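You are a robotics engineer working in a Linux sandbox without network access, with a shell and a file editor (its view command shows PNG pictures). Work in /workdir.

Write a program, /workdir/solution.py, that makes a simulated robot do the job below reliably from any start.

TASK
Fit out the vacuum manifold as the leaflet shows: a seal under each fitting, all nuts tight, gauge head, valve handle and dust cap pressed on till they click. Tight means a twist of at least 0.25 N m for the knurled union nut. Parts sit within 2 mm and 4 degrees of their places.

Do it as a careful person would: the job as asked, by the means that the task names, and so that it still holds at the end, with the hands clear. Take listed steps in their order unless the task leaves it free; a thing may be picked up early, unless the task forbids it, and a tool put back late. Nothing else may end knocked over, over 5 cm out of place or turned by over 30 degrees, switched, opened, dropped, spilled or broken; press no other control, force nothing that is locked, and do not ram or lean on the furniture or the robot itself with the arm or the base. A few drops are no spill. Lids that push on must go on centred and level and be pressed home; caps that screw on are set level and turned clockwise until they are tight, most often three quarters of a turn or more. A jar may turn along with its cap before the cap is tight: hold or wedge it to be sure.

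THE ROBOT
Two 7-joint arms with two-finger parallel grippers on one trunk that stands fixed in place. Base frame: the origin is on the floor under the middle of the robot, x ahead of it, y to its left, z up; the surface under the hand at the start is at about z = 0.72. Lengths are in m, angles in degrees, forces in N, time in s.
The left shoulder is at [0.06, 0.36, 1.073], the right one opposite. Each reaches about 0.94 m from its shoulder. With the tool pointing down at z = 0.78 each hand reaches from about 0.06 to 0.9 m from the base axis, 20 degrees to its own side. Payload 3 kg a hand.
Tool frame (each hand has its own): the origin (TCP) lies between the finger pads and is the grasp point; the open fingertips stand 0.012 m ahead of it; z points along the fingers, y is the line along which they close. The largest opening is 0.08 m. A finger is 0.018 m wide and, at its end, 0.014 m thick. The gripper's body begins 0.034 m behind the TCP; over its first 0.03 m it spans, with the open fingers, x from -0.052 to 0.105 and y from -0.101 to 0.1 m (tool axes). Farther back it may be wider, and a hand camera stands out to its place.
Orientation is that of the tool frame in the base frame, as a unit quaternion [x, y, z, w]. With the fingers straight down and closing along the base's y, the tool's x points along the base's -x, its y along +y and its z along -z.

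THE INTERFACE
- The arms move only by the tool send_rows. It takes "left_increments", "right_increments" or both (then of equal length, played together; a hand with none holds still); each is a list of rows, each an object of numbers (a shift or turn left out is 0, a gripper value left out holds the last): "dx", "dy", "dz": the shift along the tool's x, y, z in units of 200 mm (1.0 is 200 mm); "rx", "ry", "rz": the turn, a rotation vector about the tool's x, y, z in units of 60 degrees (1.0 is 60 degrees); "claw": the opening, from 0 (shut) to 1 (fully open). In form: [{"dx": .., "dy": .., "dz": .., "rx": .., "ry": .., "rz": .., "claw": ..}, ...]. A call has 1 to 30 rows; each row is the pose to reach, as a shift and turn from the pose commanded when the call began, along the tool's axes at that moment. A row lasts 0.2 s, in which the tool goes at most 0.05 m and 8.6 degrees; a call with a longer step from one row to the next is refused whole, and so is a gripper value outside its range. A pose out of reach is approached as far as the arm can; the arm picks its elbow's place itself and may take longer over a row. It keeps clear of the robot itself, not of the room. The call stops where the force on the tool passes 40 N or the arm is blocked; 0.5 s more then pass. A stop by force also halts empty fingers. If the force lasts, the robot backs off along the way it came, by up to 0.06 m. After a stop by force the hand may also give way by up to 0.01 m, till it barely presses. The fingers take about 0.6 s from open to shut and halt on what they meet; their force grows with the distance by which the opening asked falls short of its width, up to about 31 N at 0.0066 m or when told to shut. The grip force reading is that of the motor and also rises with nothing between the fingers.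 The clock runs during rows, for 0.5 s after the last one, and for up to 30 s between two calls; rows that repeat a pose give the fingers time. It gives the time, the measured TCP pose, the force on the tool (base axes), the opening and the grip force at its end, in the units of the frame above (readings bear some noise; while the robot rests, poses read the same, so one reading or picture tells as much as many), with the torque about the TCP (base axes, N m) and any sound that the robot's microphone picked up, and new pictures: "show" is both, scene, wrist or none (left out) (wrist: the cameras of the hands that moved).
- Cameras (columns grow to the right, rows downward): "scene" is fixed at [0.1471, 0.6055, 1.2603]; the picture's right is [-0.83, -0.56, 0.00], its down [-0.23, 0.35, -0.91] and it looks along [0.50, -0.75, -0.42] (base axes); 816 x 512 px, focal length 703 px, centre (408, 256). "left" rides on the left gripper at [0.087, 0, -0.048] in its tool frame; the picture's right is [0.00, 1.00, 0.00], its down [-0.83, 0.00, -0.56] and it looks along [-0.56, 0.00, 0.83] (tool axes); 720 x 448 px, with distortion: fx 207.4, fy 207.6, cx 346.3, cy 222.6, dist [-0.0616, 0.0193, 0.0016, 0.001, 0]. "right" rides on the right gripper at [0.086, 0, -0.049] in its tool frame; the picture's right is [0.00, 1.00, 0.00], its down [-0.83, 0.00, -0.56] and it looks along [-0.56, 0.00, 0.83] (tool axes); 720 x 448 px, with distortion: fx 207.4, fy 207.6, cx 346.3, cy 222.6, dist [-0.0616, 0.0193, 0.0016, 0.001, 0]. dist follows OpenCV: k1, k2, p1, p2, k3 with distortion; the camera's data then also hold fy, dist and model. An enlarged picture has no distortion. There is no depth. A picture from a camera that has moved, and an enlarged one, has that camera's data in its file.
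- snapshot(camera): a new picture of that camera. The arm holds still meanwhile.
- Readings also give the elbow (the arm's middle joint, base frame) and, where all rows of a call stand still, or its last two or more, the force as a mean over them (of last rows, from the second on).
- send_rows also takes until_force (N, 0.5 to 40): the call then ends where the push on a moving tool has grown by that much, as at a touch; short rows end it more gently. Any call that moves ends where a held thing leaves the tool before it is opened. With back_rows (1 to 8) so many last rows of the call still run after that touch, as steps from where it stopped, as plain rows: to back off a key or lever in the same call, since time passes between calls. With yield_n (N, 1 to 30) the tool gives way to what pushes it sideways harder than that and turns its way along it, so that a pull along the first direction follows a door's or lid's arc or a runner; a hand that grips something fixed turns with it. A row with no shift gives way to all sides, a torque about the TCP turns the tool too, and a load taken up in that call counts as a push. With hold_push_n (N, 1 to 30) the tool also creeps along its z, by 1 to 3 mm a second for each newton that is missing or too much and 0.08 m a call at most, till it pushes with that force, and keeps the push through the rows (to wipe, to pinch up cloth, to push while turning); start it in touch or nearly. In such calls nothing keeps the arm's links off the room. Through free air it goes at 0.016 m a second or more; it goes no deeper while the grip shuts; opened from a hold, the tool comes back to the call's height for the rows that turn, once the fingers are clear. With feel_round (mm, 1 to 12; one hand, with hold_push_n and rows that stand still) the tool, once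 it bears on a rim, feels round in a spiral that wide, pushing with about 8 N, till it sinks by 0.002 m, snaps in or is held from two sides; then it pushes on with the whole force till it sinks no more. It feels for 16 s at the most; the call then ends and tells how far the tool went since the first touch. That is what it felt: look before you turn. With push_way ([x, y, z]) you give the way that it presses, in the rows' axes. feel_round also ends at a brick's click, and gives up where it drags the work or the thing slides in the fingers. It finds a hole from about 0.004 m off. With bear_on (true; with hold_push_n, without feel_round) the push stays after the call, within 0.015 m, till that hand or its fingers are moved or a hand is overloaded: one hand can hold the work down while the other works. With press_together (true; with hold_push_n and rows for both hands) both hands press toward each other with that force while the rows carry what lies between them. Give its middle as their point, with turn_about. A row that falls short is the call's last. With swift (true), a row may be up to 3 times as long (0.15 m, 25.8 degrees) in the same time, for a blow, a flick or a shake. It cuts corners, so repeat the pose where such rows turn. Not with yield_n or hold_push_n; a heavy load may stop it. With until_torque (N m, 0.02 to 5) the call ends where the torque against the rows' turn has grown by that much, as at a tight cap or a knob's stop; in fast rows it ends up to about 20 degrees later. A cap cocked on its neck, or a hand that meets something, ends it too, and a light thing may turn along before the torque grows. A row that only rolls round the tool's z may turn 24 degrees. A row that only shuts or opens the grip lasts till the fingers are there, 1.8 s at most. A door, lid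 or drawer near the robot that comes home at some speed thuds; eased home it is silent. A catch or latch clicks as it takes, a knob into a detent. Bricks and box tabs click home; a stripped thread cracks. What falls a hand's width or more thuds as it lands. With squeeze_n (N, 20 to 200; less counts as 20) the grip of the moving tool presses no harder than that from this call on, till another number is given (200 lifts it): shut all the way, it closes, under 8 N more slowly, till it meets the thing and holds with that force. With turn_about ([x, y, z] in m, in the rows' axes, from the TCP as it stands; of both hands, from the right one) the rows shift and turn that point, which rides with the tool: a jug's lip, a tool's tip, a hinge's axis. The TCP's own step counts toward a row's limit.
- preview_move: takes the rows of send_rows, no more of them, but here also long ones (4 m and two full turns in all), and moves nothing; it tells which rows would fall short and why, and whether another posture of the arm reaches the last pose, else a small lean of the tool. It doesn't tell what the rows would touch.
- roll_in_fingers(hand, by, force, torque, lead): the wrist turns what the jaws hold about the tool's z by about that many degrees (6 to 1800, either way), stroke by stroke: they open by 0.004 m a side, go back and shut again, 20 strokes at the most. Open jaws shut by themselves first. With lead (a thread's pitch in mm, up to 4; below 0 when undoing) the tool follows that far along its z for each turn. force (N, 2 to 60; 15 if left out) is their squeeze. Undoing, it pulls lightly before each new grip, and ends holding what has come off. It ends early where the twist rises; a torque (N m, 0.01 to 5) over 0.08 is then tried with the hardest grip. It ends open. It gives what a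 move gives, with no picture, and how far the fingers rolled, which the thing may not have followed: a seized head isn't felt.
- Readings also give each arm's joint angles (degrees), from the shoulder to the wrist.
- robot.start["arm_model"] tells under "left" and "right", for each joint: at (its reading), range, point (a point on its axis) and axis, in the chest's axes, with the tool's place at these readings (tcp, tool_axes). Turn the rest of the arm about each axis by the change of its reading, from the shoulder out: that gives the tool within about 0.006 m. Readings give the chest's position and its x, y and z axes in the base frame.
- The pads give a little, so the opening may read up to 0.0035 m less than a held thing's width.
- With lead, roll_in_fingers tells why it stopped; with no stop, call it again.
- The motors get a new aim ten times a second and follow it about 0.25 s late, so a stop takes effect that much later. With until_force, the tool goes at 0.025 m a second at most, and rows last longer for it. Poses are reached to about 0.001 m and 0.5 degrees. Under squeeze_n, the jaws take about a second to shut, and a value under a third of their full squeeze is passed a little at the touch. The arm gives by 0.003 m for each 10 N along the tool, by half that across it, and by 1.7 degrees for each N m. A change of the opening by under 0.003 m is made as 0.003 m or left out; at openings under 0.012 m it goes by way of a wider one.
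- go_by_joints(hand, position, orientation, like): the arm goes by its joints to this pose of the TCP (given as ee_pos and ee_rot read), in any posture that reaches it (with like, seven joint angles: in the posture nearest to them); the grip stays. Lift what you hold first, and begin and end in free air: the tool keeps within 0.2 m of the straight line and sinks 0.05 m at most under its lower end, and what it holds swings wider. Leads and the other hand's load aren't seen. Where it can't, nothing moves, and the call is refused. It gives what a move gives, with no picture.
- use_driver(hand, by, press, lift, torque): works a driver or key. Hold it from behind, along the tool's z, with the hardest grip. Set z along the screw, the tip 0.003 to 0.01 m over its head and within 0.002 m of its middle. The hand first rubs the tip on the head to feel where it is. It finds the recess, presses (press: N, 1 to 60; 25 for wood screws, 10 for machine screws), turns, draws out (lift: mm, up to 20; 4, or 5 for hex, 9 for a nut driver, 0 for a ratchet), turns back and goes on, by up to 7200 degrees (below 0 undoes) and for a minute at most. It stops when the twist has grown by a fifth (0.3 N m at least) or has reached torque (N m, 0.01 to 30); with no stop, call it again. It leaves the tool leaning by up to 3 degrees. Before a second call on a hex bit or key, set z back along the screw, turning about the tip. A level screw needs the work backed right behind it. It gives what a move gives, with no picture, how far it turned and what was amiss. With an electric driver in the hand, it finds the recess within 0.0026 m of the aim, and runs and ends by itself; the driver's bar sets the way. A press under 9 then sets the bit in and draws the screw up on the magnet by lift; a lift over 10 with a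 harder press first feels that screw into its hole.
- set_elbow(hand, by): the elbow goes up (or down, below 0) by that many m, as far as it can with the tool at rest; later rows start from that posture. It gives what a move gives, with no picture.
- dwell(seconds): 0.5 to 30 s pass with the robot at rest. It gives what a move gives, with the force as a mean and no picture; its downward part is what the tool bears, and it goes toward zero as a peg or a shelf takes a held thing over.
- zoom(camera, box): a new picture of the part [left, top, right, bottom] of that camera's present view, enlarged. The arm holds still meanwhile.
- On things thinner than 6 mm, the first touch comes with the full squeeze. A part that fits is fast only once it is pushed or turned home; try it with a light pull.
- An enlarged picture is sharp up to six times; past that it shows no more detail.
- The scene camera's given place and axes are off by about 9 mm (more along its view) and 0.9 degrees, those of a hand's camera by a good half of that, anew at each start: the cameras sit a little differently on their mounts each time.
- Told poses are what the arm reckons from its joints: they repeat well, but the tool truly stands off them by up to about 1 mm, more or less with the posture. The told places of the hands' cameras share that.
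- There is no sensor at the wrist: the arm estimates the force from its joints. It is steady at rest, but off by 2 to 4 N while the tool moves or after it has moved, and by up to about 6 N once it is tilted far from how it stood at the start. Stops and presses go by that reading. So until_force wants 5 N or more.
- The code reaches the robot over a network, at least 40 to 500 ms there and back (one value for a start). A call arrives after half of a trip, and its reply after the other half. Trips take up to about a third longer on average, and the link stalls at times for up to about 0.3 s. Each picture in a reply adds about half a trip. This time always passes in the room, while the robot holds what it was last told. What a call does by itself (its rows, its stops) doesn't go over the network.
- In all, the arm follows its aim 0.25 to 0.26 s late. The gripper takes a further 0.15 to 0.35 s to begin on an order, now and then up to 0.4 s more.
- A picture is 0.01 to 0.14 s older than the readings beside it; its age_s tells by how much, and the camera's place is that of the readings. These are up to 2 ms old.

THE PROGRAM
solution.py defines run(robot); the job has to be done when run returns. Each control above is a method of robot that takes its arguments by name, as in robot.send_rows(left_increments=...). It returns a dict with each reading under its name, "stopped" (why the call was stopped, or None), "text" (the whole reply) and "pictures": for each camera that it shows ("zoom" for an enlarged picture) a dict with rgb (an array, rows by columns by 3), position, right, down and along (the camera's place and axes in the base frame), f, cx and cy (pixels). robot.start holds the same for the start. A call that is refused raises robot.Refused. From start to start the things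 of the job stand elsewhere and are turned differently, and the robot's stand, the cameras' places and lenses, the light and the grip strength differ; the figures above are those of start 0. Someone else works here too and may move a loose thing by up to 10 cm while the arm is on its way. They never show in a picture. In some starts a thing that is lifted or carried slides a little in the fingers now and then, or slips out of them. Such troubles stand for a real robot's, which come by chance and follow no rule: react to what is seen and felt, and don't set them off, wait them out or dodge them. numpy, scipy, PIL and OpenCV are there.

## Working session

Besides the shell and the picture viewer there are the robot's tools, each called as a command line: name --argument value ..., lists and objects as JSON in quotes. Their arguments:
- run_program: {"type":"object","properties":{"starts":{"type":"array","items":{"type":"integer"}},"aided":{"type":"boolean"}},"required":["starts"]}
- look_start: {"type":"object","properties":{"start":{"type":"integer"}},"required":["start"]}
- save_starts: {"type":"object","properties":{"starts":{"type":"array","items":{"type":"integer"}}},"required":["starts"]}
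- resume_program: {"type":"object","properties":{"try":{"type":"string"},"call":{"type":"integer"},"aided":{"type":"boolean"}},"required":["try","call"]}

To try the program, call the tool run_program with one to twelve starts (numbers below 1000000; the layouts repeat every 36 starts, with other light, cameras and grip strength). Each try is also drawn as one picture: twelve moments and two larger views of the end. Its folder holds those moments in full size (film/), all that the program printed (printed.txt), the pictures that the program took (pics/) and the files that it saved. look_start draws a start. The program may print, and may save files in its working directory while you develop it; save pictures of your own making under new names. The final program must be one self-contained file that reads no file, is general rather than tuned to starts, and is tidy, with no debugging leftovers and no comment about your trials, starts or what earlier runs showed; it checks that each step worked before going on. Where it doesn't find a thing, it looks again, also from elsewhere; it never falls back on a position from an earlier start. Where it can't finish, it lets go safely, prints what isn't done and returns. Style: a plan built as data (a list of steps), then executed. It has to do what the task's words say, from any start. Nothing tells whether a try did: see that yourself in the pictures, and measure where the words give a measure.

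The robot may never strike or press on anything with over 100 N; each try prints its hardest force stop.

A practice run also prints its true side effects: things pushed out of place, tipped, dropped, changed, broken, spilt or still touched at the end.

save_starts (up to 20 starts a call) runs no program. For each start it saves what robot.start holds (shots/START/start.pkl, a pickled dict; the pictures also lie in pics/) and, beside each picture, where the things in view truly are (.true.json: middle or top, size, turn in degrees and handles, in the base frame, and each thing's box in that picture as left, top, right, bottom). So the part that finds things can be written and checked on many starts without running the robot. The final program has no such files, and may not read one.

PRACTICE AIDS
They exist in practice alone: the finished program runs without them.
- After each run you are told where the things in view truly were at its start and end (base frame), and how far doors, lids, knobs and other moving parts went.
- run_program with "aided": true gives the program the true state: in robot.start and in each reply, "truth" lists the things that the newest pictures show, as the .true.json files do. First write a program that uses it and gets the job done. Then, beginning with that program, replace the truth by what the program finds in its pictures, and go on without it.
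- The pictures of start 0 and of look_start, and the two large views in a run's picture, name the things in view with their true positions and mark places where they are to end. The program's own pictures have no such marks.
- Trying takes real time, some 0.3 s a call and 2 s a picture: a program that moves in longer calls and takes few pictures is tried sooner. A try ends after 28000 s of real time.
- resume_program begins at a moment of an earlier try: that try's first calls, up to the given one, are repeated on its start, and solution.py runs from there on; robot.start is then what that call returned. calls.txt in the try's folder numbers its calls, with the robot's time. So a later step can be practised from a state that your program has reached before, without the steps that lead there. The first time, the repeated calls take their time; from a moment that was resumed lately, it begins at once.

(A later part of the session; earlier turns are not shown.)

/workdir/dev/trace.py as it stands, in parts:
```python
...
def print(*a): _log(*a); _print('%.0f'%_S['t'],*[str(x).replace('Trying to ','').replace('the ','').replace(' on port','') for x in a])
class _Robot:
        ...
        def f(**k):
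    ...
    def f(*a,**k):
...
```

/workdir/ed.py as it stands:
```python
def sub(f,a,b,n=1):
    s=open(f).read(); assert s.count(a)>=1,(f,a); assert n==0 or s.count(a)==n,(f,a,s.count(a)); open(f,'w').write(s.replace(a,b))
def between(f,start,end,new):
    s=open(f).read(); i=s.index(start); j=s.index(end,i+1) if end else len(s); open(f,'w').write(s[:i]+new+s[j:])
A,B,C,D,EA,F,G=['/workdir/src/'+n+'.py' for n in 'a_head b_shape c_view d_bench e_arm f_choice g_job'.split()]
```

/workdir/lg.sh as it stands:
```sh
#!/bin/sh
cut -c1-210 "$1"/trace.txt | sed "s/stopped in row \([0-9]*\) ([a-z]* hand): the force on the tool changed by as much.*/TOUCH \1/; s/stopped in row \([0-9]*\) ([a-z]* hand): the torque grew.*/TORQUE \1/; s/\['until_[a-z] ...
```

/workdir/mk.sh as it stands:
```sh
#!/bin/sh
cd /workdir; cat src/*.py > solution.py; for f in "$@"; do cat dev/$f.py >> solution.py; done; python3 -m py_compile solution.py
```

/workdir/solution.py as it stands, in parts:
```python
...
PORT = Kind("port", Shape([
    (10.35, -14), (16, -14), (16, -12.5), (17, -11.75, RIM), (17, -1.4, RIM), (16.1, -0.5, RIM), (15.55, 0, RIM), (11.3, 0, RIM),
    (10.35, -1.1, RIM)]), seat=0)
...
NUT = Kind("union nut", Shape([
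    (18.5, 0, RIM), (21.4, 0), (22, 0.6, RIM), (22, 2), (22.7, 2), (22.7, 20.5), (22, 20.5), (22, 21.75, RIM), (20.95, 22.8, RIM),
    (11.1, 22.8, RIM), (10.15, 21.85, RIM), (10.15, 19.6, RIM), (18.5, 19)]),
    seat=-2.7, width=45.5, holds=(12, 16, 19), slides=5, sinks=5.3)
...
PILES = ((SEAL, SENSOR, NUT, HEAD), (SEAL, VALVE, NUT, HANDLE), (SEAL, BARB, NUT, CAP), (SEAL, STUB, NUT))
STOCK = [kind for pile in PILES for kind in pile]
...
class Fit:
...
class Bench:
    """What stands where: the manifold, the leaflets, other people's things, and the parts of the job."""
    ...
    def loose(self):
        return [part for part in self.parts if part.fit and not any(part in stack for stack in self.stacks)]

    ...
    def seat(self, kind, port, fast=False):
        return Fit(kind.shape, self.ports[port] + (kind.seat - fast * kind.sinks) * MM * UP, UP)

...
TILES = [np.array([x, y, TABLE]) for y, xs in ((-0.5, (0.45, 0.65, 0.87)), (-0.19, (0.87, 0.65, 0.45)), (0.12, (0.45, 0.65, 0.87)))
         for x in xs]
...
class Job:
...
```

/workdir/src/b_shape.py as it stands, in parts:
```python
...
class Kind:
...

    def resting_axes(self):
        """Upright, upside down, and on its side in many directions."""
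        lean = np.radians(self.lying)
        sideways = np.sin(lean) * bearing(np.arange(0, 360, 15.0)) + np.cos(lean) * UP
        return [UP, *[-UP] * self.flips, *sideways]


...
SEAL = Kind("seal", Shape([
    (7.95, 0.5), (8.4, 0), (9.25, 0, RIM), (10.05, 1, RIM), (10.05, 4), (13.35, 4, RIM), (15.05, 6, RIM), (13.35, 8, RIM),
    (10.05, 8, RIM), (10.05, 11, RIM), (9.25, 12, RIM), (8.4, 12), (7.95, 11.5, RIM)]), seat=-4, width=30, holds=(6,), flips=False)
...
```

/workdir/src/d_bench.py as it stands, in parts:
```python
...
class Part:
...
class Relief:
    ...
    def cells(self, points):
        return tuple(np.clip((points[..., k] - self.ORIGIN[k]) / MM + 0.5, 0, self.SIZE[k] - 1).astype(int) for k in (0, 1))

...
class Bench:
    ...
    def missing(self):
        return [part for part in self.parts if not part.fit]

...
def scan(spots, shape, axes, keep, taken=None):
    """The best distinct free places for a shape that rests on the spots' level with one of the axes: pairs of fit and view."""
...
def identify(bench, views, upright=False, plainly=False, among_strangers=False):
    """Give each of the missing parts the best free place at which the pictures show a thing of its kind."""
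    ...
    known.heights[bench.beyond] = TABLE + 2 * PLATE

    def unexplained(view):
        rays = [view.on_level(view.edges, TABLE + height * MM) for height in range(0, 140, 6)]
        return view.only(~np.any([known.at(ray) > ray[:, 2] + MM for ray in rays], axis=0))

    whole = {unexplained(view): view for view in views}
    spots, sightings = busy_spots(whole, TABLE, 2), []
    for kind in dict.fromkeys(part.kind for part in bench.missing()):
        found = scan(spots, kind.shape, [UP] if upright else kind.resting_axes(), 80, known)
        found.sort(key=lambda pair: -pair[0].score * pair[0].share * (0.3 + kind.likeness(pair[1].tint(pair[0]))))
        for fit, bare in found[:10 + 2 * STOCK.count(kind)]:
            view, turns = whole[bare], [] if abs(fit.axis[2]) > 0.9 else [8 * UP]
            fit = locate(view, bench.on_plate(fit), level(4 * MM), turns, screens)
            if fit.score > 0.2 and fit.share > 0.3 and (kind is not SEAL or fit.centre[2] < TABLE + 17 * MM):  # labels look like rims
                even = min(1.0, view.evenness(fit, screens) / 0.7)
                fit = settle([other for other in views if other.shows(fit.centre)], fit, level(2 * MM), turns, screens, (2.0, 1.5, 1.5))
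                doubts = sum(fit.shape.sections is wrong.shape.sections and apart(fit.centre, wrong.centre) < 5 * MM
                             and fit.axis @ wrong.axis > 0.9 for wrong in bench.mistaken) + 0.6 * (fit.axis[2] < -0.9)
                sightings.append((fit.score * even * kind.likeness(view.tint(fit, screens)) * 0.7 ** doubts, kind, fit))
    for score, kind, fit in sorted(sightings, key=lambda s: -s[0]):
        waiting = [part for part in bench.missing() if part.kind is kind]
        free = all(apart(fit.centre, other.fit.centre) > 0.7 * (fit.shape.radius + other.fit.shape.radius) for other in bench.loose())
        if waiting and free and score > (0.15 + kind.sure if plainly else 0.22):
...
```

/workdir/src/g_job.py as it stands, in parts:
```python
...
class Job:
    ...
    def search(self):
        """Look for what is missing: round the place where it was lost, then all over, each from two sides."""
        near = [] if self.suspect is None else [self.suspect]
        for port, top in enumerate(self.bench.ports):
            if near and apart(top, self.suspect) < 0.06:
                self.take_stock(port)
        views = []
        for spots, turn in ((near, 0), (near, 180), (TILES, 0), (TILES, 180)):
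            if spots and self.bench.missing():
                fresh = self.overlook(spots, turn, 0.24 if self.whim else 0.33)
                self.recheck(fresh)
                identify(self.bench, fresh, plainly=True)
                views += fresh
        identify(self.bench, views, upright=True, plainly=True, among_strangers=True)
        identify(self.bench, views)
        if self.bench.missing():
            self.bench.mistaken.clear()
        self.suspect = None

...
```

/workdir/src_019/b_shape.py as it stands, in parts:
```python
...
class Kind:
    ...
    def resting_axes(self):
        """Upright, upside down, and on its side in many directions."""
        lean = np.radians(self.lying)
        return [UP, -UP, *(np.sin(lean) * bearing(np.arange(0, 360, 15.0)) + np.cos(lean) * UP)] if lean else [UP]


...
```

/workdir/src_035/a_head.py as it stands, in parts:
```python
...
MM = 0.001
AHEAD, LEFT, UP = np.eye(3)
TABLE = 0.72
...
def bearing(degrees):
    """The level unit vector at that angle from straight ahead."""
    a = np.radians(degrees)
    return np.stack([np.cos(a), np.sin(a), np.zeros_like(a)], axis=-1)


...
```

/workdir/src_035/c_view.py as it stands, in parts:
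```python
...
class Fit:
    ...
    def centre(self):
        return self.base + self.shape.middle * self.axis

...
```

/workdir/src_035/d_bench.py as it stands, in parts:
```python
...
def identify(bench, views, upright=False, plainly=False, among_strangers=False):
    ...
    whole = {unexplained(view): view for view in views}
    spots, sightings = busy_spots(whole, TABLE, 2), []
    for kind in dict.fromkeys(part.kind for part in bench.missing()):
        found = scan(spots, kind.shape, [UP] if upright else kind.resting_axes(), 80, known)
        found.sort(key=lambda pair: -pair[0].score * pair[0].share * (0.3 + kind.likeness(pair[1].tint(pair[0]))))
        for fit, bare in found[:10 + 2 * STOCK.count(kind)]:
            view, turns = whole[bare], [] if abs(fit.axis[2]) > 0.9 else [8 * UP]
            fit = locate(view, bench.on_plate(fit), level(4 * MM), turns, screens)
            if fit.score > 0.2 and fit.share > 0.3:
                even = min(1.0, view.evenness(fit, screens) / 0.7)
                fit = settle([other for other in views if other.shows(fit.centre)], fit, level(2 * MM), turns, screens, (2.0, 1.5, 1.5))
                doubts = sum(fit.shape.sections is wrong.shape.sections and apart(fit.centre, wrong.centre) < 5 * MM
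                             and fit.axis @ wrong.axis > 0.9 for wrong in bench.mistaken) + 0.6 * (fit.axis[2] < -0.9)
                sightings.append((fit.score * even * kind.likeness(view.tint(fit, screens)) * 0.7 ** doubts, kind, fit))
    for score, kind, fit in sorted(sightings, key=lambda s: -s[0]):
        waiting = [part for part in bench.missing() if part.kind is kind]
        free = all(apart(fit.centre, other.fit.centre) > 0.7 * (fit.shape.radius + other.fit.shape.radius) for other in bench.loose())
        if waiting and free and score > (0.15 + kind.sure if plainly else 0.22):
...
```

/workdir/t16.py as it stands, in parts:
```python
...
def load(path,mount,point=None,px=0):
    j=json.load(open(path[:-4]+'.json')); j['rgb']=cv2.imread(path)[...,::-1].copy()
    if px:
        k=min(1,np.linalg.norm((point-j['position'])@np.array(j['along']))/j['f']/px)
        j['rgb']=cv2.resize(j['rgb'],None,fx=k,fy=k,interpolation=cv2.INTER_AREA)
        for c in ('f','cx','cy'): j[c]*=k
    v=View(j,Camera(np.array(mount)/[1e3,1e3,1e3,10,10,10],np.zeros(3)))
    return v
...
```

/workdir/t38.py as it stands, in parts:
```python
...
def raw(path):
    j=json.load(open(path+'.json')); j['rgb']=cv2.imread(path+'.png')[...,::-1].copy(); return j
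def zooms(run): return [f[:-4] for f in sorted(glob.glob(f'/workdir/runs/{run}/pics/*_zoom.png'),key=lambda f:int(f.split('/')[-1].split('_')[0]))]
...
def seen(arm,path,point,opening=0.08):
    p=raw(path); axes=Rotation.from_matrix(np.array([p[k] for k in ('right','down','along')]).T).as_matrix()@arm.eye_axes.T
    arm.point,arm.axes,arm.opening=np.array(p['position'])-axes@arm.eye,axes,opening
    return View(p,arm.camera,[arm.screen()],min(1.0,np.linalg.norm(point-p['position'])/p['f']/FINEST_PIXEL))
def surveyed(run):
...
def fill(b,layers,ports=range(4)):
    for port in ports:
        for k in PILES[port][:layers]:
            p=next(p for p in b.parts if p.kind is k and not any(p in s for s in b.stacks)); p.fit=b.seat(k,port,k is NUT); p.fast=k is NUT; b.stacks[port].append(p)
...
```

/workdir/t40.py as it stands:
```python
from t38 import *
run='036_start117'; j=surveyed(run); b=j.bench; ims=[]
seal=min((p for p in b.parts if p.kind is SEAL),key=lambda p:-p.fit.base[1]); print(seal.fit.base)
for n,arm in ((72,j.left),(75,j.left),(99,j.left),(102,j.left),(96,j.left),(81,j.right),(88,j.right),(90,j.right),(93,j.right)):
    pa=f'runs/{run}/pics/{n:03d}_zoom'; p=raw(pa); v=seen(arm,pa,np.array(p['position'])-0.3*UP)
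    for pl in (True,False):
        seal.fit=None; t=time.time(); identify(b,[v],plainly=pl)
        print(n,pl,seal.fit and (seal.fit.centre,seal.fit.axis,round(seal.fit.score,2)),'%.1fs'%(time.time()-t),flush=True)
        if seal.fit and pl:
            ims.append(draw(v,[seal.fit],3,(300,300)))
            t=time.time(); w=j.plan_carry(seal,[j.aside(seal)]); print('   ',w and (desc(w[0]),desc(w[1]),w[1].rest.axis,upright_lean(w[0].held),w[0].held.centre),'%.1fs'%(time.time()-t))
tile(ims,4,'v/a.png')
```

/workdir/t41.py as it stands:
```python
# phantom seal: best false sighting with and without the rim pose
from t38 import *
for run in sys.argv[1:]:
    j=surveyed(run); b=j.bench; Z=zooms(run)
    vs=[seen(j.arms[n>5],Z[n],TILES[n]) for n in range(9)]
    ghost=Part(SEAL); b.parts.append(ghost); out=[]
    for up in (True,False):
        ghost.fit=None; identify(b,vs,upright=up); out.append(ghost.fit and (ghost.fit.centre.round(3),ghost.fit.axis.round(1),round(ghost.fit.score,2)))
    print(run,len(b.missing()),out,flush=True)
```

```bash
cd /workdir && cat > e1.py <<'E'
from ed import *
sub(D,"""            if fit.score > 0.2 and fit.share > 0.3 and (kind is not SEAL or fit.centre[2] < TABLE + 17 * MM):  # labels look like rims
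""","""            if fit.score > 0.2 and fit.share > 0.3:
""")
sub(D,"""    for kind in dict.fromkeys(part.kind for part in bench.missing()):
        found = scan(spots, kind.shape, [UP] if upright else kind.resting_axes(), 80, known)
""","""    for kind, fallen in itertools.product(dict.fromkeys(part.kind for part in bench.missing()), [False] if upright else [False, True]):
        found = scan(spots, kind.shape, kind.fallen_axes() if fallen else [UP], 80, known)
        if fallen and kind is SEAL:  # the labels on the plate look like a seal on its rim
            found = [(fit, bare) for fit, bare in found if bench.fixed[known.cells(fit.centre)] < TABLE + MM]
""")
between(B,"    def resting_axes(self):","\n\nFLANGE",'''    def fallen_axes(self):
        """Upside down, and on its side in many directions."""
        lean = np.radians(self.lying)
        return [*[-UP] * self.flips, *np.sin(lean) * bearing(np.arange(0, 360, 15.0)) + np.cos(lean) * UP]
''')
E
python3 e1.py && awk 'length>140{print FILENAME": "FNR}' src/*.py; grep -n resting_axes src/*.py dev/*.py; sed -n '/def fallen_axes/,/^FLANGE/p' src/b_shape.py; python3 t40.py 2>&1 | grep -v "True None"; ls -d runs/036_* runs/035_* | xargs -n1 basename | xargs -P 2 -n 6 python3 t41.py | cut -c1-170 | grep -v "None, None"
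```

```text
    def fallen_axes(self):
        """Upside down, and on its side in many directions."""
        lean = np.radians(self.lying)
        return [*[-UP] * self.flips, *np.sin(lean) * bearing(np.arange(0, 360, 15.0)) + np.cos(lean) * UP]


FLANGE = [(0, 4.5), (10.5, 4.5), (10.5, 0.8, RIM), (11.3, 0, RIM), (15, 0), (15.5, 0.5, RIM), (15.5, 6.4, RIM), (15, 7, RIM)]
[0.7884 0.2307 0.72  ]
72 False (array([0.7958, 0.2934, 0.735 ]), array([ 0.0224, -0.9997,  0.    ]), 0.43) 2.5s
75 True (array([0.7974, 0.293 , 0.735 ]), array([ 0.0027, -1.    ,  0.    ]), 0.49) 2.7s
    ('l y-90 l-44 c2.1', 'l y-10 l35 c4.0', array([0., 0., 1.]), 46.00000000000001, array([0.006, 0.   , 0.009])) 0.5s
75 False (array([0.7974, 0.293 , 0.735 ]), array([ 0.0027, -1.    ,  0.    ]), 0.49) 2.5s
99 False (array([0.7959, 0.292 , 0.735 ]), array([-0.0747, -0.9972,  0.    ]), 0.38) 2.9s
102 False (array([0.7975, 0.2931, 0.735 ]), array([-0.0967, -0.9953,  0.    ]), 0.43) 2.2s
96 False (array([ 0.6261, -0.1643,  0.732 ]), array([0., 0., 1.]), 0.32) 2.0s
81 False (array([ 0.6282, -0.2867,  0.732 ]), array([0., 0., 1.]), 0.34) 1.6s
88 False None 1.4s
90 False (array([ 0.6316, -0.111 ,  0.732 ]), array([0., 0., 1.]), 0.25) 2.5s
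93 False (array([ 0.6272, -0.1132,  0.732 ]), array([0., 0., 1.]), 0.34) 1.8s
035_start100 0 [(array([ 0.631, -0.11 ,  0.732]), array([0., 0., 1.]), 0.24), (array([ 0.631, -0.11 ,  0.732]), array([0., 0., 1.]), 0.24)]
035_start109 0 [(array([ 0.627, -0.196,  0.732]), array([0., 0., 1.]), 0.24), (array([ 0.627, -0.196,  0.732]), array([0., 0., 1.]), 0.24)]
035_start110 0 [None, (array([0.715, 0.223, 0.735]), array([-0.4, -0.9,  0. ]), 0.27)]
035_start104 0 [(array([ 0.684, -0.178,  0.732]), array([0., 0., 1.]), 0.25), (array([ 0.684, -0.178,  0.732]), array([0., 0., 1.]), 0.25)]
035_start105 0 [(array([ 0.682, -0.166,  0.732]), array([0., 0., 1.]), 0.27), (array([ 0.682, -0.166,  0.732]), array([0., 0., 1.]), 0.27)]
036_start117 0 [(array([ 0.627, -0.174,  0.732]), array([0., 0., 1.]), 0.23), (array([ 0.627, -0.174,  0.732]), array([0., 0., 1.]), 0.23)]
036_start123 0 [(array([ 0.68 , -0.125,  0.732]), array([0., 0., 1.]), 0.27), (array([ 0.68 , -0.125,  0.732]), array([0., 0., 1.]), 0.27)]
036_start118 0 [(array([ 0.63 , -0.111,  0.732]), array([0., 0., 1.]), 0.26), (array([ 0.63 , -0.111,  0.732]), array([0., 0., 1.]), 0.26)]
036_start120 0 [(array([ 0.631, -0.11 ,  0.732]), array([0., 0., 1.]), 0.24), (array([ 0.631, -0.11 ,  0.732]), array([0., 0., 1.]), 0.24)]
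036_start121 0 [(array([ 0.679, -0.111,  0.732]), array([0., 0., 1.]), 0.24), (array([ 0.679, -0.111,  0.732]), array([0., 0., 1.]), 0.24)]
036_start122 0 [(array([ 0.626, -0.197,  0.732]), array([0., 0., 1.]), 0.24), (array([ 0.626, -0.197,  0.732]), array([0., 0., 1.]), 0.24)]
036_start128 0 [(array([ 0.678, -0.1  ,  0.732]), array([0., 0., 1.]), 0.3), (array([ 0.678, -0.1  ,  0.732]), array([0., 0., 1.]), 0.3)]
```

```bash
cd /workdir && python3 - <<'E'
from ed import *
sub(B,"*np.sin(lean) * bearing(np.arange(0, 360, 15.0)) + np.cos(lean) * UP]","*(np.sin(lean) * bearing(np.arange(0, 360, 15.0)) + np.cos(lean) * UP)]")
E
ls dev; cat dev/trace.py | cut -c1-220; python3 - <<'E'
import glob
for run,n in (('036_start119',745),):
    fs=sorted(glob.glob(f'/workdir/runs/{run}/pics/*_zoom.png'),key=lambda f:int(f.split('/')[-1].split('_')[0]))
    k=[int(f.split('/')[-1].split('_')[0]) for f in fs].index(n)
    print([l for l in open(f'/workdir/runs/{run}/calls.txt') if 'zoom' in l][k])
E
```

```text
base0.py
base1.py
beside.py
e1.py
e10.py
e11.py
e2.py
e3.py
e4.py
e5.py
e6.py
e7.py
e8.py
e9.py
mishap.py
posture.py
posture2.py
topple.py
trace.py


# ======== DEV TRACE
import time as _time, traceback as _tb
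np.set_printoptions(precision=1, suppress=True, linewidth=200)
_SHORT={'centring seal':SEAL,'sensor tube':SENSOR,'brass vent valve':VALVE,'copper hose barb':BARB,'blue blanking stub':STUB,'knurled union nut':NUT,'green gauge head':HEAD,'black valve handle':HANDLE,'red dust cap':CAP}
_S=dict(t=0,truth=[],fits=[],pic=0,call=0)
_print=print; _F=open('trace.txt','w')
def _log(*a): _print('%6.1f'%_S['t'],*a,file=_F,flush=True)
def print(*a): _log(*a); _print('%.0f'%_S['t'],*[str(x).replace('Trying to ','').replace('the ','').replace(' on port','') for x in a])
class _Robot:
    def __init__(s,r): s.r=r; s.start=r.start; s.Refused=r.Refused
    def __getattr__(s,n):
        def f(**k):
            _S['call']+=1
            try: r=getattr(s.r,n)(**k)
            except s.Refused as e: _log('   REFUSED',n,str(e)[:150]); raise
            if 'time' in r and r['time']: _S['t']=r['time']
            if n=='zoom':
                _S['pic']+=1; t=r.get('truth') or []
                _S['truth']=t.get('things',t) if isinstance(t,dict) else t
            if n=='preview_move' and 'every row is in reach' not in r['text']: _log('  preview:',r['text'][:200].replace('\n',' '))
            if n=='go_by_joints' or n=='set_elbow': _log('   '+n,k['hand'][0],[round(q) for q in _S['j'][k['hand']+'_joint angles']],'>',[round(q) for q in r[k['hand']+'_joint angles']],r['stopped'] or '')
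            if 'left_joint angles' in r: _S['j']=r
            _S['r']=r
            return r
        return f
def _true(kind,c):
    o=[o for o in _S['truth'] if _SHORT.get(o['name']) is kind]
    if not o: return ''
    o=min(o,key=lambda o:np.linalg.norm(np.array(o['centre'])-c))
    return 'err %s tilt %s'%((c-o['centre'])/MM,o['tilt'])
_locate=locate
def locate(*a,**k):
    f=_locate(*a,**k); _S['fits'].append(f); _S['fits']=_S['fits'][-20:]; return f
def _wrap(cls,name,after=None,before=None):
    g=getattr(cls,name)
    def f(*a,**k):
        if before: before(*a,**k)
        r=None
        try:
            r=g(*a,**k); return r
        finally:
            if after:
                try: after(r,*a,**k)
                except Exception: _tb.print_exc()
    setattr(cls,name,f)
def _send(r,arm,poses,opening=None,**o):
    if not poses: return
    R=_S['r']; e=(arm.point-poses[-1].point)/MM
    if R.get('stopped') or R.get('heard') or 'until_torque' in o or (len(poses)==1 and (opening is not None or 0<arm.opening<0.047 and not arm.load and arm.opening>0.042 and arm.point[2]>0.8)) or np.linalg.norm(e)>3:
        _log('    send',arm.side[0],'n%d'%len(poses),'z %.1f'%(arm.point[2]/MM),'yaw %.0f'%arm.pose.yaw,'e',e,'f',arm.force,'tz %.2f'%arm.torque[2],'w %.1f'%(arm.opening/MM),list(o),(R.get('stopped') or '')[:105],'HEARD 
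_wrap(Arm,'send',_send)
def _d(c): return '%s y%.0f l%.0f c%.1f'%(c.arm.side[0],c.pose.yaw,c.pose.lean,c.cost)
_wrap(Job,'plan_carry',lambda r,j,p,e:_log(' carry',p.kind.name,p.fit.base/MM,'ax',p.fit.axis,(_d(r[0])+' > '+('ASIDE ' if r[1].rest else '')+_d(r[1])+' held %s'%(r[0].held.centre/MM)) if r else 'NONE','call',_S['call'])
_wrap(Job,'inspect',lambda r,j,a,p:_log('  inspect #%d'%_S['pic'],['%.2f'%f.score for f in _S['fits'][-2-(p.kind.lying==90):]],p.fit and (p.fit.base/MM,round(angle_between(p.fit.axis,UP))),_true(p.kind,(p.fit or _S['fits
def _ml(r,j,a):
    f=r or _S['fits'][-1]; _log('  load #%d %.2f sh %.2f'%(_S['pic'],f.score,f.share),'moved',(a.held.centre-_S['h0'].centre)/MM,'turn %.1f'%(upright_lean(a.held)-upright_lean(_S['h0'])),_true(a.load.kind,f.centre))
_wrap(Job,'measure_load',_ml,lambda j,a:_S.update(h0=a.held))
_wrap(Job,'line_up',lambda r,j,a,g,ro,pile,*x:_log('  pile #%d %.2f sh %.2f'%(_S['pic'],_S['fits'][-1].score,_S['fits'][-1].share),(_S['fits'][-1].base-pile.base)/MM,r and 'seat z %.1f'%(r.pose.point[2]/MM)))
def _cf(r,j,a,port):
    f=_S['fits'][-1]; _log('  confirm #%d %.2f sh %.2f'%(_S['pic'],f.score,f.share),(f.centre-_S['c0'].fit0.centre)/MM,'tilt %.1f'%angle_between(f.axis,UP),_true(_S['c0'].kind,f.centre))
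def _cf0(j,a,port): p=j.bench.stacks[port][-1]; p.fit0=p.fit; _S['c0']=p
_wrap(Job,'confirm',_cf,_cf0)
_wrap(Job,'survey',lambda r,j:_log(' survey',j.bench and (j.bench.ports[[0,3]]/MM).ravel(),[a.camera.mount*[1e3,1e3,1e3,10,10,10] for a in j.arms],'missing',j.bench and [p.kind.name for p in j.bench.missing()],'cpu %.0f'
_wrap(Job,'search',lambda r,j:_log(' searched; missing',[p.kind.name for p in j.bench.missing()],'pic',_S['pic']))
import pickle as _pk
_wrap(Job,'survey',lambda r,j:_pk.dump(dict(P=j.bench.ports,fixed=j.bench.fixed,strange=j.bench.strange,parts=[(p.kind.name,p.fit.base,p.fit.axis,p.fit.score) for p in j.bench.loose()]),open('bench.pkl','wb')))
def _rc0(j,v): _S['before']=[(p,p.fit) for p in j.bench.loose()]; _S['fits']=[]
_wrap(Job,'recheck',lambda r,j,v:_log('  recheck #%d'%_S['pic'],['%.2f/%.1f'%(f.score,f.share) for f in _S['fits'] if f.score<0.4],[(p.kind.name,f.base/MM,_true(p.kind,f.centre)) for p,f in _S['before'] if not p.fit]),_r
_identify=identify
def identify(b,v,**k):
    miss=b.missing(); _identify(b,v,**k)
    if 0<len(miss)<15: _log('  recognised',list(k),[(p.kind.name,p.fit.base/MM,p.fit.axis,'%.2f'%p.fit.score,_true(p.kind,p.fit.centre)) for p in miss if p.fit])
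_wrap(Wrench,'strain',lambda r,w:_log('  strain %.2f'%r))
_wrap(Job,'tighten',lambda r,j,k,port:_log('  turned',j.bench.fitted(k,port) and j.bench.fitted(k,port).turned))
_wrap(Arm,'travel',lambda r,a,g,*x:abs(a.joints[2])>40 and _log('   wound',a.side[0],[round(q) for q in a.joints],g.point/MM,'y%.0f l%.0f'%(g.yaw,g.lean)))
_wrap(Step,'do',None,lambda s,j:_log('STEP',s.text,'call',_S['call']))
_run=run
def run(robot):
    _run(_Robot(robot)); _log('END cpu %.0f'%_time.process_time())
_wrap(Job,'fish_out',lambda r,j,p:_S['lean'] and _log(' fished',p.kind.name,r),lambda j,p:_S.update(lean=p.fit.leans))
_wrap(Job,'pick',None,lambda j,p,t:t.square or _log('  clutch',_d(t),'open %.0f'%(t.opening/MM),'skew %.0f'%np.degrees(np.arcsin(abs(p.fit.axis@t.pose.axes[:,1])))))
691 1208.3 s zoom
```

```bash
cd /workdir && sed -i 's/def _cf(r,j,a,port):/def _cf(r,j,a,port,*x):/; s/def _cf0(j,a,port):/def _cf0(j,a,port,*x):/; s/(p.kind.lying==90)/p.kind.flips/' dev/trace.py && cat > dev/resume.py <<'E'


# ======== DEV: resumed starts have no pictures
_run2=run
def run(robot):
    st=robot.start
    pics={s:robot.snapshot(camera=s)['pictures'][s] for s in ('left','right')}
    r=robot.dwell(seconds=0.5); r=dict(r); r['pictures']=pics; r.setdefault('chest position',[0,0,1.073])
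    class R:
        start=r; Refused=robot.Refused
        def __getattr__(s,n): return getattr(robot,n)
    _run2(R())
E
cat > dev/seals.py <<'E'


# ======== DEV: seals only
_plan=plan
def plan(): return _plan()[:6]
E
./mk.sh trace resume seals
```

```text
(no output)
```

resume_program --try "036_start117" --call 57 --aided true

```text
start 117: the program crashed; ended at 148 s after 4 calls; force stops 0; side effects: none; picture: runs/037_start117/film.png
truly, at the start (base frame, m): centring seal middle [0.581, 0.046, 0.726], turned -133.0 degrees; sensor tube middle [0.443, 0.006, 0.747], turned -87.0 degrees; centring seal middle [0.588, -0.243, 0.726], turned -1.0 degrees; brass vent valve middle [0.682, -0.467, 0.744], turned -78.0 degrees; centring seal middle [0.788, 0.229, 0.726], turned -33.0 degrees; copper hose barb middle [0.762, -0.059, 0.747], turned -86.0 degrees; centring seal middle [0.585, 0.153, 0.726], turned 0.0 degrees; blue blanking stub middle [0.532, -0.335, 0.737], turned 153.0 degrees; knurled union nut middle [0.442, -0.161, 0.731], turned -98.0 degrees; knurled union nut middle [0.597, -0.363, 0.731], turned 3.0 degrees; knurled union nut middle [0.562, -0.516, 0.731], turned 145.0 degrees; knurled union nut middle [0.466, -0.523, 0.731], turned 77.0 degrees; green gauge head middle [0.775, -0.285, 0.742], turned 176.0 degrees; black valve handle middle [0.747, 0.118, 0.727], turned -82.0 degrees; red dust cap middle [0.562, -0.006, 0.73], turned -179.0 degrees; black grooved roller middle [0.555, 0.302, 0.74], turned -90.0 degrees
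truly, at the end (base frame, m): centring seal middle [0.581, 0.046, 0.726], turned -133.0 degrees; sensor tube middle [0.443, 0.006, 0.747], turned -87.0 degrees; centring seal middle [0.588, -0.243, 0.726], turned -1.0 degrees; brass vent valve middle [0.682, -0.467, 0.744], turned -78.0 degrees; centring seal middle [0.796, 0.293, 0.734], turned 0.0 degrees; copper hose barb middle [0.762, -0.059, 0.747], turned -86.0 degrees; centring seal middle [0.585, 0.153, 0.726], turned 0.0 degrees; blue blanking stub middle [0.532, -0.335, 0.737], turned 153.0 degrees; knurled union nut middle [0.442, -0.161, 0.731], turned -98.0 degrees; knurled union nut middle [0.597, -0.363, 0.731], turned 3.0 degrees; knurled union nut middle [0.562, -0.516, 0.731], turned 145.0 degrees; knurled union nut middle [0.466, -0.523, 0.731], turned 77.0 degrees; green gauge head middle [0.775, -0.285, 0.742], turned 176.0 degrees; black valve handle middle [0.747, 0.118, 0.727], turned -82.0 degrees; red dust cap middle [0.562, -0.006, 0.73], turned -179.0 degrees; toothed feed dish middle [0.67, 0.325, 0.729], turned -90.0 degrees
y", line 1939, in run
    _run2(R())
    ~~~~~^^^^^
  File "solution.py", line 1925, in run
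    _run(_Robot(robot)); _log('END cpu %.0f'%_time.process_time())
    ~~~~^^^^^^^^^^^^^^^
  File "solution.py", line 1840, in run
    attempt(step.text, Job.recover, step.do)
    ~~~~~~~^^^^^^^^^^^^^^^^^^^^^^^^^^^^^^^^^
  File "solution.py", line 1831, in attempt
    action(job)
    ~~~~~~^^^^^
  File "solution.py", line 1886, in f
    r=g(*a,**k); return r
  File "solution.py", line 1808, in do
    self.action(job, *(() if self.kind is None else (self.kind, self.port)))
    ~~~~~~~~~~~^^^^^^^^^^^^^^^^^^^^^^^^^^^^^^^^^^^^^^^^^^^^^^^^^^^^^^^^^^^^^
  File "solution.py", line 1886, in f
    r=g(*a,**k); return r
  File "solution.py", line 1886, in f
    r=g(*a,**k); return r
  File "solution.py", line 1354, in survey
    views = self.overlook([tile + self.whim * np.array([-0.1, 0.1, 0]) for tile in TILES])
  File "solution.py", line 1346, in overlook
    self.bring_over(arm, spot, height, -turn * arm.sign)
    ~~~~~~~~~~~~~~~^^^^^^^^^^^^^^^^^^^^^^^^^^^^^^^^^^^^^
  File "solution.py", line 1334, in bring_over
    self.approach(arm, pose.raised(max(0.0, HEADROOM - self.overhead().gap(arm.points(pose, FULL_OPENING)))), FULL_OPENING)
    ~~~~~~~~~~~~~^^^^^^^^^^^^^^^^^^^^^^^^^^^^^^^^^^^^^^^^^^^^^^^^^^^^^^^^^^^^^^^^^^^^^^^^^^^^^^^^^^^^^^^^^^^^^^^^^^^^^^^^^^
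  File "solution.py", line 1320, in approach
    self.ready(arm)
    ~~~~~~~~~~^^^^^
  File "solution.py", line 1311, in ready
    self.park(self.left if arm is self.right else self.right)
    ~~~~~~~~~^^^^^^^^^^^^^^^^^^^^^^^^^^^^^^^^^^^^^^^^^^^^^^^^
  File "solution.py", line 1307, in park
    arm.go_home(self.overhead())
    ~~~~~~~~~~~^^^^^^^^^^^^^^^^^
  File "solution.py", line 1005, in go_home
    self.travel(self.home, relief)
    ~~~~~~~~~~~^^^^^^^^^^^^^^^^^^^
  File "solution.py", line 1886, in f
    r=g(*a,**k); return r
  File "solution.py", line 995, in travel
    self.raise_elbow()
    ~~~~~~~~~~~~~~~~^^
  File "solution.py", line 1000, in raise_elbow
    self.note(self.robot.set_elbow(hand=self.side, by=0.3))
              ~~~~~~~~~~~~~~~~~~~~^^^^^^^^^^^^^^^^^^^^^^^^
  File "solution.py", line 1867, in f
    if n=='go_by_joints' or n=='set_elbow': _log('   '+n,k['hand'][0],[round(q) for q in _S['j'][k['hand']+'_joint angles']],'>',[round(q) for q in r[k['hand']+'_joint angles']],r['stopped'] or '')
                                                                                         ~~^^^^^
KeyError: 'j'
```

```bash
cd /workdir && sed -i "s/def __init__(s,r): s.r=r; s.start=r.start; s.Refused=r.Refused/def __init__(s,r): s.r=r; s.start=r.start; s.Refused=r.Refused; _S['j']=r.start/" dev/trace.py && ./mk.sh trace resume seals
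```

```text
(no output)
```

resume_program --try "036_start117" --call 57 --aided true

```text
start 117: the program ran to its end; ended at 2113 s after 730 calls; force stops 0; side effects: none; picture: runs/038_start117/film.png
truly, at the start (base frame, m): centring seal middle [0.581, 0.046, 0.726], turned -133.0 degrees; sensor tube middle [0.443, 0.006, 0.747], turned -87.0 degrees; centring seal middle [0.588, -0.243, 0.726], turned -1.0 degrees; brass vent valve middle [0.682, -0.467, 0.744], turned -78.0 degrees; centring seal middle [0.788, 0.229, 0.726], turned -33.0 degrees; copper hose barb middle [0.762, -0.059, 0.747], turned -86.0 degrees; centring seal middle [0.585, 0.153, 0.726], turned 0.0 degrees; blue blanking stub middle [0.532, -0.335, 0.737], turned 153.0 degrees; knurled union nut middle [0.442, -0.161, 0.731], turned -98.0 degrees; knurled union nut middle [0.597, -0.363, 0.731], turned 3.0 degrees; knurled union nut middle [0.562, -0.516, 0.731], turned 145.0 degrees; knurled union nut middle [0.466, -0.523, 0.731], turned 77.0 degrees; green gauge head middle [0.775, -0.285, 0.742], turned 176.0 degrees; black valve handle middle [0.747, 0.118, 0.727], turned -82.0 degrees; red dust cap middle [0.562, -0.006, 0.73], turned -179.0 degrees; black grooved roller middle [0.555, 0.302, 0.74], turned -90.0 degrees
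truly, at the end (base frame, m): centring seal middle [0.675, -0.11, 0.798], turned -152.0 degrees; sensor tube middle [0.443, 0.006, 0.747], turned -87.0 degrees; centring seal middle [0.676, -0.189, 0.798], turned -1.0 degrees; brass vent valve middle [0.682, -0.467, 0.744], turned -78.0 degrees; centring seal middle [0.796, 0.293, 0.734], turned 0.0 degrees; copper hose barb middle [0.762, -0.059, 0.747], turned -86.0 degrees; centring seal middle [0.675, -0.033, 0.798], turned 0.0 degrees; blue blanking stub middle [0.532, -0.335, 0.737], turned 153.0 degrees; knurled union nut middle [0.442, -0.161, 0.731], turned -98.0 degrees; knurled union nut middle [0.597, -0.363, 0.731], turned 3.0 degrees; knurled union nut middle [0.562, -0.516, 0.731], turned 145.0 degrees; knurled union nut middle [0.466, -0.523, 0.731], turned 77.0 degrees; green gauge head middle [0.775, -0.285, 0.742], turned 176.0 degrees; black valve handle middle [0.747, 0.118, 0.727], turned -82.0 degrees; red dust cap middle [0.562, -0.006, 0.73], turned -179.0 degrees; black grooved roller middle [0.555, 0.47, 0.74], turned -90.0 degrees
861 set seal SPARE: no seal is to be seen.
977 set seal SPARE: no seal is to be seen.
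1093 set seal SPARE: no seal is to be seen.
1211 set seal SPARE: no seal is to be seen.
1332 set seal SPARE: no seal is to be seen.
1450 set seal SPARE: no seal is to be seen.
1567 set seal SPARE: no seal is to be seen.
1698 set seal SPARE: no seal is to be seen.
1827 set seal SPARE: no seal is to be seen.
1953 set seal SPARE: no seal is to be seen.
2082 set seal SPARE: no seal is to be seen.
2113 Not done: set seal SPARE.
```

```bash
cd /workdir && ./lg.sh runs/038_start117 | grep -E "survey|recogn|searched" | head -12; python3 - <<'E'
import pickle,numpy as np,cv2
B=pickle.load(open('/workdir/runs/038_start117/bench.pkl','rb'))
x,y=int((0.796-0.15)*1000),int((0.293+0.95)*1000)
print('strange at seal',B['strange'][x,y],'fixed',B['fixed'][x,y])
im=np.dstack([B['strange']*200,np.clip((B['fixed']-0.72)*2000,0,255),0*B['fixed']]).astype(np.uint8)
cv2.circle(im,(y,x),15,(0,0,255),2)
cv2.imwrite('/workdir/v/a.png',cv2.resize(im[::-1,::-1],None,fx=.5,fy=.5))
E
```

```text
 234.0 survey [675.4 -32. 796. 676. -266. 796. ] [([-0.4, 2.6, -2.5, -0.4, 5.4, 4.4]), ([5.3, -0.4, -1.9, 1.2, 1. , -0.4])] missing cpu 14
 340.4 recognised ['plainly'] 
 348.9 recognised ['plainly'] 
 357.9 recognised ['plainly'] 
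 400.1 recognised ['plainly'] 
 456.0 recognised ['plainly'] 
 456.0 recognised ['upright', 'plainly', 'among_strangers'] 
 456.0 recognised []
 456.0 searched; missing ['seal'] pic 49
 543.0 recognised ['plainly'] 
 598.3 recognised ['plainly'] 
 598.3 recognised ['upright', 'plainly', 'among_strangers'] 
strange at seal True fixed 0.72
```

View /workdir/v/a.png

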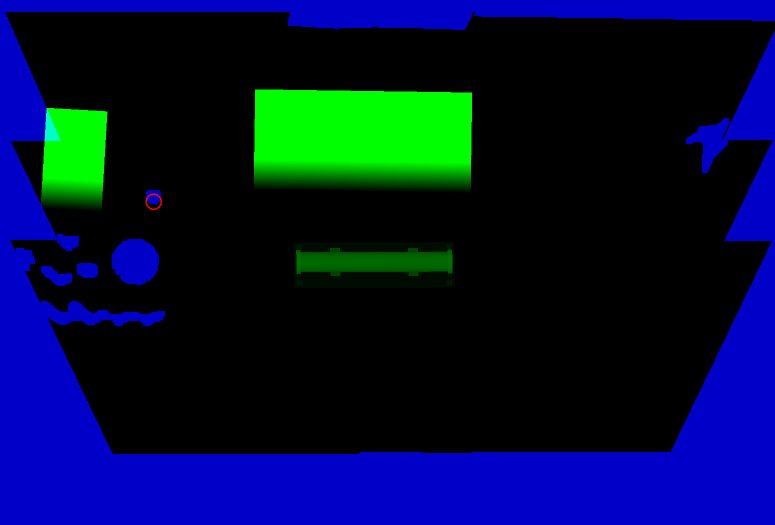

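```bash
cd /workdir && cat > e1.py <<'E'
from ed import *
sub(G,"""        identify(self.bench, views)
        if self.bench.missing():""","""        identify(self.bench, views)
        identify(self.bench, views, plainly=True, among_strangers=True)
        if self.bench.missing():""")
E
python3 e1.py; cat > t42.py <<'E'
# last-resort pass among strangers: true find, and false ones for each kind
from t38 import *
run='038_start117'; j=surveyed(run); b=j.bench; Z=zooms(run)
for p in b.parts:
    if p.kind is SEAL: p.fit=None
fill(b,1,range(3)); st=b.strange.copy()
print([z[-8:-5] for z in Z[49:67]])
for lo in (49,67,85):
    vs=[]
    for z in Z[lo:lo+18]:
        p=raw(z); arm=j.left if p['position'][1]>-0.02 else j.right
        vs.append(seen(arm,z,np.array(p['position'])-0.3*UP))
    seal=b.missing()[0]; t=time.time(); identify(b,vs,plainly=True,among_strangers=True)
    print(lo,[round(v.eye[2],2) for v in vs[:2]],seal.fit and (seal.fit.centre,seal.fit.axis,round(seal.fit.score,2)),'%.0fs'%(time.time()-t),flush=True); seal.fit=None; b.strange=st.copy()
fill(b,1,[3])
for k in K.values():
    g=Part(k); b.parts.append(g); t=time.time(); identify(b,vs,plainly=True,among_strangers=True); b.parts.pop(); b.strange=st.copy()
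    print(k.name,g.fit and (g.fit.centre,g.fit.axis,round(g.fit.score,2)),'%.0fs'%(time.time()-t),flush=True)
E
python3 t42.py
```

```text
['242', '245', '251', '252', '261', '263', '265', '267', '269', '271', '273', '278', '280', '282', '286', '288', '291', '293']
49 [np.float64(1.01), np.float64(0.81)] None 10s
67 [np.float64(1.1), np.float64(1.1)] None 11s
85 [np.float64(1.1), np.float64(1.1)] None 11s
seal None 11s
sensor tube None 12s
vent valve None 13s
hose barb None 17s
blanking stub None 11s
union nut None 12s
gauge head None 14s
valve handle None 26s
dust cap None 8s
```

```bash
cd /workdir && cat > mkknown.py <<'E'
import sys,zlib,base64
run,setup=sys.argv[1],sys.argv[2]
blob=base64.b85encode(zlib.compress(open(f'/workdir/v/sv_{run}.pkl','rb').read(),9)).decode()
open('/workdir/dev/known.py','w').write(f'''

# ======== DEV: take the survey of the earlier try
import zlib as _z, base64 as _b
_BLOB={blob!r}
def _fill(b,layers,ports=range(4)):
    for port in ports:
        for k in PILES[port][len(b.stacks[port])-1:layers]:
            p=next(p for p in b.parts if p.kind is k and not any(p in s for s in b.stacks)); p.fit=b.seat(k,port,k is NUT); p.fast=k is NUT; b.stacks[port].append(p)
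def _known(j):
    S=_pk.loads(_z.decompress(_b.b85decode(_BLOB))); b=j.bench=Bench.__new__(Bench); b.__dict__.update(S['b'])
    b.stacks=[[Part(PORT,Fit(PORT.shape,p,UP),True)] for p in b.ports]; b.parts=[Part(k) for k in STOCK]; b.mistaken=[]
    for p,f in zip(b.parts,S['p']): p.fit=f and Fit(p.kind.shape,*f)
    for a,(m,t) in zip(j.arms,S['c']): a.camera.mount,a.camera.table=m,t
    j.table=Delaunay([p[:2] for p in (*TILES,*(q.fit.base for q in b.loose()))])
    {setup}
Job.survey=_known
''')
E
python3 mkknown.py 036_start117 "s=max((p for p in b.parts if p.kind is SEAL),key=lambda p:p.fit.base[1]); j.suspect=s.fit.base; s.fit=None" && cat > dev/seals.py <<'E'


# ======== DEV: seals only, and few searches
_plan=plan
def plan(): return _plan()[:6]
_search=Job.search
def _few(j):
    _S['ns']=_S.get('ns',0)+1
    if _S['ns']<4: _search(j)
Job.search=_few
E
./mk.sh trace known resume seals; ls -la solution.py
```

```text
-rw-r--r-- 1 agent agent 811235 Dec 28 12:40 solution.py
```

resume_program --try "036_start117" --call 57 --aided true

```text
start 117: the program ran to its end; ended at 518 s after 183 calls; force stops 0; side effects: none; picture: runs/039_start117/film.png
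truly, at the start (base frame, m): centring seal middle [0.581, 0.046, 0.726], turned -133.0 degrees; sensor tube middle [0.443, 0.006, 0.747], turned -87.0 degrees; centring seal middle [0.588, -0.243, 0.726], turned -1.0 degrees; brass vent valve middle [0.682, -0.467, 0.744], turned -78.0 degrees; centring seal middle [0.788, 0.229, 0.726], turned -33.0 degrees; copper hose barb middle [0.762, -0.059, 0.747], turned -86.0 degrees; centring seal middle [0.585, 0.153, 0.726], turned 0.0 degrees; blue blanking stub middle [0.532, -0.335, 0.737], turned 153.0 degrees; knurled union nut middle [0.442, -0.161, 0.731], turned -98.0 degrees; knurled union nut middle [0.597, -0.363, 0.731], turned 3.0 degrees; knurled union nut middle [0.562, -0.516, 0.731], turned 145.0 degrees; knurled union nut middle [0.466, -0.523, 0.731], turned 77.0 degrees; green gauge head middle [0.775, -0.285, 0.742], turned 176.0 degrees; black valve handle middle [0.747, 0.118, 0.727], turned -82.0 degrees; red dust cap middle [0.562, -0.006, 0.73], turned -179.0 degrees; black grooved roller middle [0.555, 0.302, 0.74], turned -90.0 degrees
truly, at the end (base frame, m): centring seal middle [0.675, -0.189, 0.798], turned 92.0 degrees; sensor tube middle [0.443, 0.006, 0.747], turned -87.0 degrees; centring seal middle [0.675, -0.266, 0.798], turned 0.0 degrees; brass vent valve middle [0.682, -0.467, 0.744], turned -78.0 degrees; centring seal middle [0.675, -0.111, 0.798], turned 51.0 degrees; copper hose barb middle [0.762, -0.059, 0.747], turned -86.0 degrees; centring seal middle [0.676, -0.033, 0.798], turned -1.0 degrees; blue blanking stub middle [0.532, -0.335, 0.737], turned 153.0 degrees; knurled union nut middle [0.442, -0.161, 0.731], turned -98.0 degrees; knurled union nut middle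 [0.597, -0.363, 0.731], turned 3.0 degrees; knurled union nut middle [0.562, -0.516, 0.731], turned 145.0 degrees; knurled union nut middle [0.466, -0.523, 0.731], turned 77.0 degrees; green gauge head middle [0.775, -0.285, 0.742], turned 176.0 degrees; black valve handle middle [0.747, 0.118, 0.727], turned -82.0 degrees; red dust cap middle [0.562, -0.006, 0.73], turned -179.0 degrees; black grooved roller middle [0.555, 0.47, 0.74], turned -90.0 degrees
431 set seal PUMP: seal is not where it was.
518 The manifold is fitted out.
```

```bash
cd /workdir && ./lg.sh runs/039_start117 | grep -v "send" | cut -c1-190 | head -60
```

```text
 0.0 STEP find the manifold and the parts call 0
 0.0 STEP clear the way call 0
 0.0 STEP set the seal on port GAUGE call 0
 159.3 set_elbow l [-10, 51, 39, 53, -30, 84, -160] > [-6, 48, 30, 54, -22, 83, -162] 
 162.1 wound l [-26, 78, 101, 59, -86, 105, -209] [763.4 230.7 1050. ] y0 l0
 162.1 recheck #1 ['0.31/1.0'] 
 162.1 recognised ['plainly'] 
 166.4 set_elbow l [-26, 78, 101, 59, -86, 105, -209] > [-26, 78, 101, 59, -86, 105, -209] 
 168.2 wound l [-26, 78, 101, 59, -86, 105, -209] [811.9 230.9 1050. ] y-180 l0
 168.2 recheck #2 ['0.30/1.0'] 
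 168.2 recognised ['plainly'] 
 172.1 set_elbow l [-26, 78, 101, 59, -86, 105, -209] > [-26, 78, 101, 59, -86, 105, -209] 
 180.8 wound l [-129, 82, 124, 153, -56, 97, 29] [360. 480. 1050.] y0 l0
 186.8 go_by_joints l [-129, 82, 124, 153, -56, 97, 29] > [-22, -40, 0, 159, 0, 62, -22] 
 221.2 recheck #11 ['0.36/1.0', '0.40/1.0', '0.38/1.0', '0.39/1.0'] 
 221.2 recognised ['plainly'] 
 243.7 wound r [25, -23, -42, 140, -18, 59, -185] [475. -500. 1050.] y180 l0
 247.1 wound r [25, 20, -43, 101, 15, 65, -202] [675. -500. 1050.] y180 l0
 248.9 set_elbow r [25, 20, -43, 101, 15, 65, -202] > [13, 17, -29, 101, 9, 64, -199] 
 281.1 recheck #20 ['0.40/1.0', '0.37/1.0'] 
 281.1 recognised ['plainly'] [('seal', ([798.1, 286.8, 735. ]), ([0.1, 1. , 0. ]), '0.47', 'err [2.4 -0.2 1. ] tilt 90')]
 281.1 searched; missing pic 20
 296.8 recheck #21 ['0.40/1.0', '0.38/1.0'] 
 296.8 carry seal [798.1 286.8 735. ] ax [0.1 1. 0. ] l y-93 l-44 c2.3 > ASIDE l y0 l-44 c10.8 held [6. 0. 9.] call 54
 302.1 inspect #22 ['0.38', '0.44'] (([796.9, 286.6, 733.5]), 90) err [1. -0.4 -0.5] tilt 90
 319.8 STEP set the seal on port GAUGE call 64
 324.4 recheck #23 ['0.38/1.0', '0.29/1.0'] 
 324.4 carry seal [585.3 154.6 720. ] ax [0. 0. 1.] l y0 l0 c0.0 > l y0 l-0 c0.0 held [0. 0. 9.] call 68
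 328.6 inspect #24 ['0.68', '0.69'] (([585.8, 154.1, 720. ]), 0) err [0.8 1.1 -0. ] tilt 0
 340.8 load #25 0.52 sh 0.88 moved [0.4 1. -0.2] turn 1.0 err [0.3 1.3 0.5] tilt 0
 340.8 pile #26 0.52 sh 0.78 [0.5 0.3 0. ] seat z 807.3
 349.5 confirm #27 0.65 sh 1.00 [1.1 0.4 0.2] tilt 0.4 err [0.5 1.4 0.2] tilt 0
 349.5 STEP set the seal on port VENT call 86
 353.9 recheck #28 []
 353.9 carry seal [476. 125. 735.1] ax [-1. 0. 0.] l y0 l28 c1.5 > ASIDE l y0 l-52 c7.6 held [-3. 0. 9.] call 89
 361.5 wound l [81, 39, -47, 151, -22, -22, 68] [463.1 125. 776.9] y0 l28
 361.5 inspect #29 ['0.57', '0.60'] (([476.6, 125.9, 734.2]), 90) err [0.6 0.6 0.2] tilt 90
 369.5 set_elbow l [86, 32, -52, 154, -20, -18, 63] > [84, 30, -48, 154, -8, -17, 53] 
 379.7 STEP set the seal on port VENT call 100
 384.0 recheck #30 ['0.38/1.0'] 
 384.0 carry seal [485. 130. 720.] ax [0. 0. 1.] l y0 l0 c0.0 > l y0 l-0 c0.0 held [0. 0. 9.] call 104
 388.2 inspect #31 ['0.65', '0.65'] (([487.7, 131.1, 719.9]), 0) err [0.7 1.1 -0.1] tilt 0
 402.2 load #32 0.57 sh 0.90 moved [0.3 1.4 -0.6] turn 1.0 err [0.2 0.7 0.4] tilt 1
 402.2 pile #33 0.51 sh 0.80 [0.6 0.3 0. ] seat z 806.7
 412.8 confirm #34 0.66 sh 1.00 [0.8 0.3 -0. ] tilt 0.3 err [1.4 1.4 -0. ] tilt 0
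 412.8 STEP set the seal on port PUMP call 125
 421.2 go_by_joints l [-1, -44, -20, 159, -15, 64, -9] > [-22, -40, 0, 159, 0, 62, -22] 
 426.6 recheck #35 []
 426.6 carry seal [580.6 47.2 720. ] ax [0. 0. 1.] r y20 l0 c0.0 > r y0 l-0 c0.0 held [0. 0. 9.] call 130
 430.8 inspect #36 ['0.03', '0.03'] None err [-71. -1.4 2.7] tilt 0
 430.8 Trying to set the seal on port PUMP: the seal is not where it was.
 430.8 STEP set the seal on port PUMP call 132
 436.2 recheck #37 ['0.40/1.0'] 
 436.2 recognised ['plainly'] [('seal', ([660.9, 53.1, 720. ]), ([0., 0., 1.]), '0.58', 'err [0.9 1.1 0. ] tilt 0')]
 436.2 searched; missing pic 37
 450.7 recheck #38 ['0.38/1.0', '0.37/1.0'] 
 456.8 carry seal [660.9 53.1 720. ] ax [0. 0. 1.] r y130 l0 c0.2 > r y0 l-0 c0.0 held [0. 0. 9.] call 140
 463.3 inspect #39 ['0.65', '0.66'] (([660.2, 53. , 719.9]), 0) err [0.2 1. -0.1] tilt 0
 477.7 load #40 0.55 sh 0.90 moved [1.2 0.9 -0.3] turn 1.1 err [-0.5 0.6 0.3] tilt 1
 477.7 pile #41 0.54 sh 0.74 [-0.1 -0.2 0. ] seat z 806.7
```

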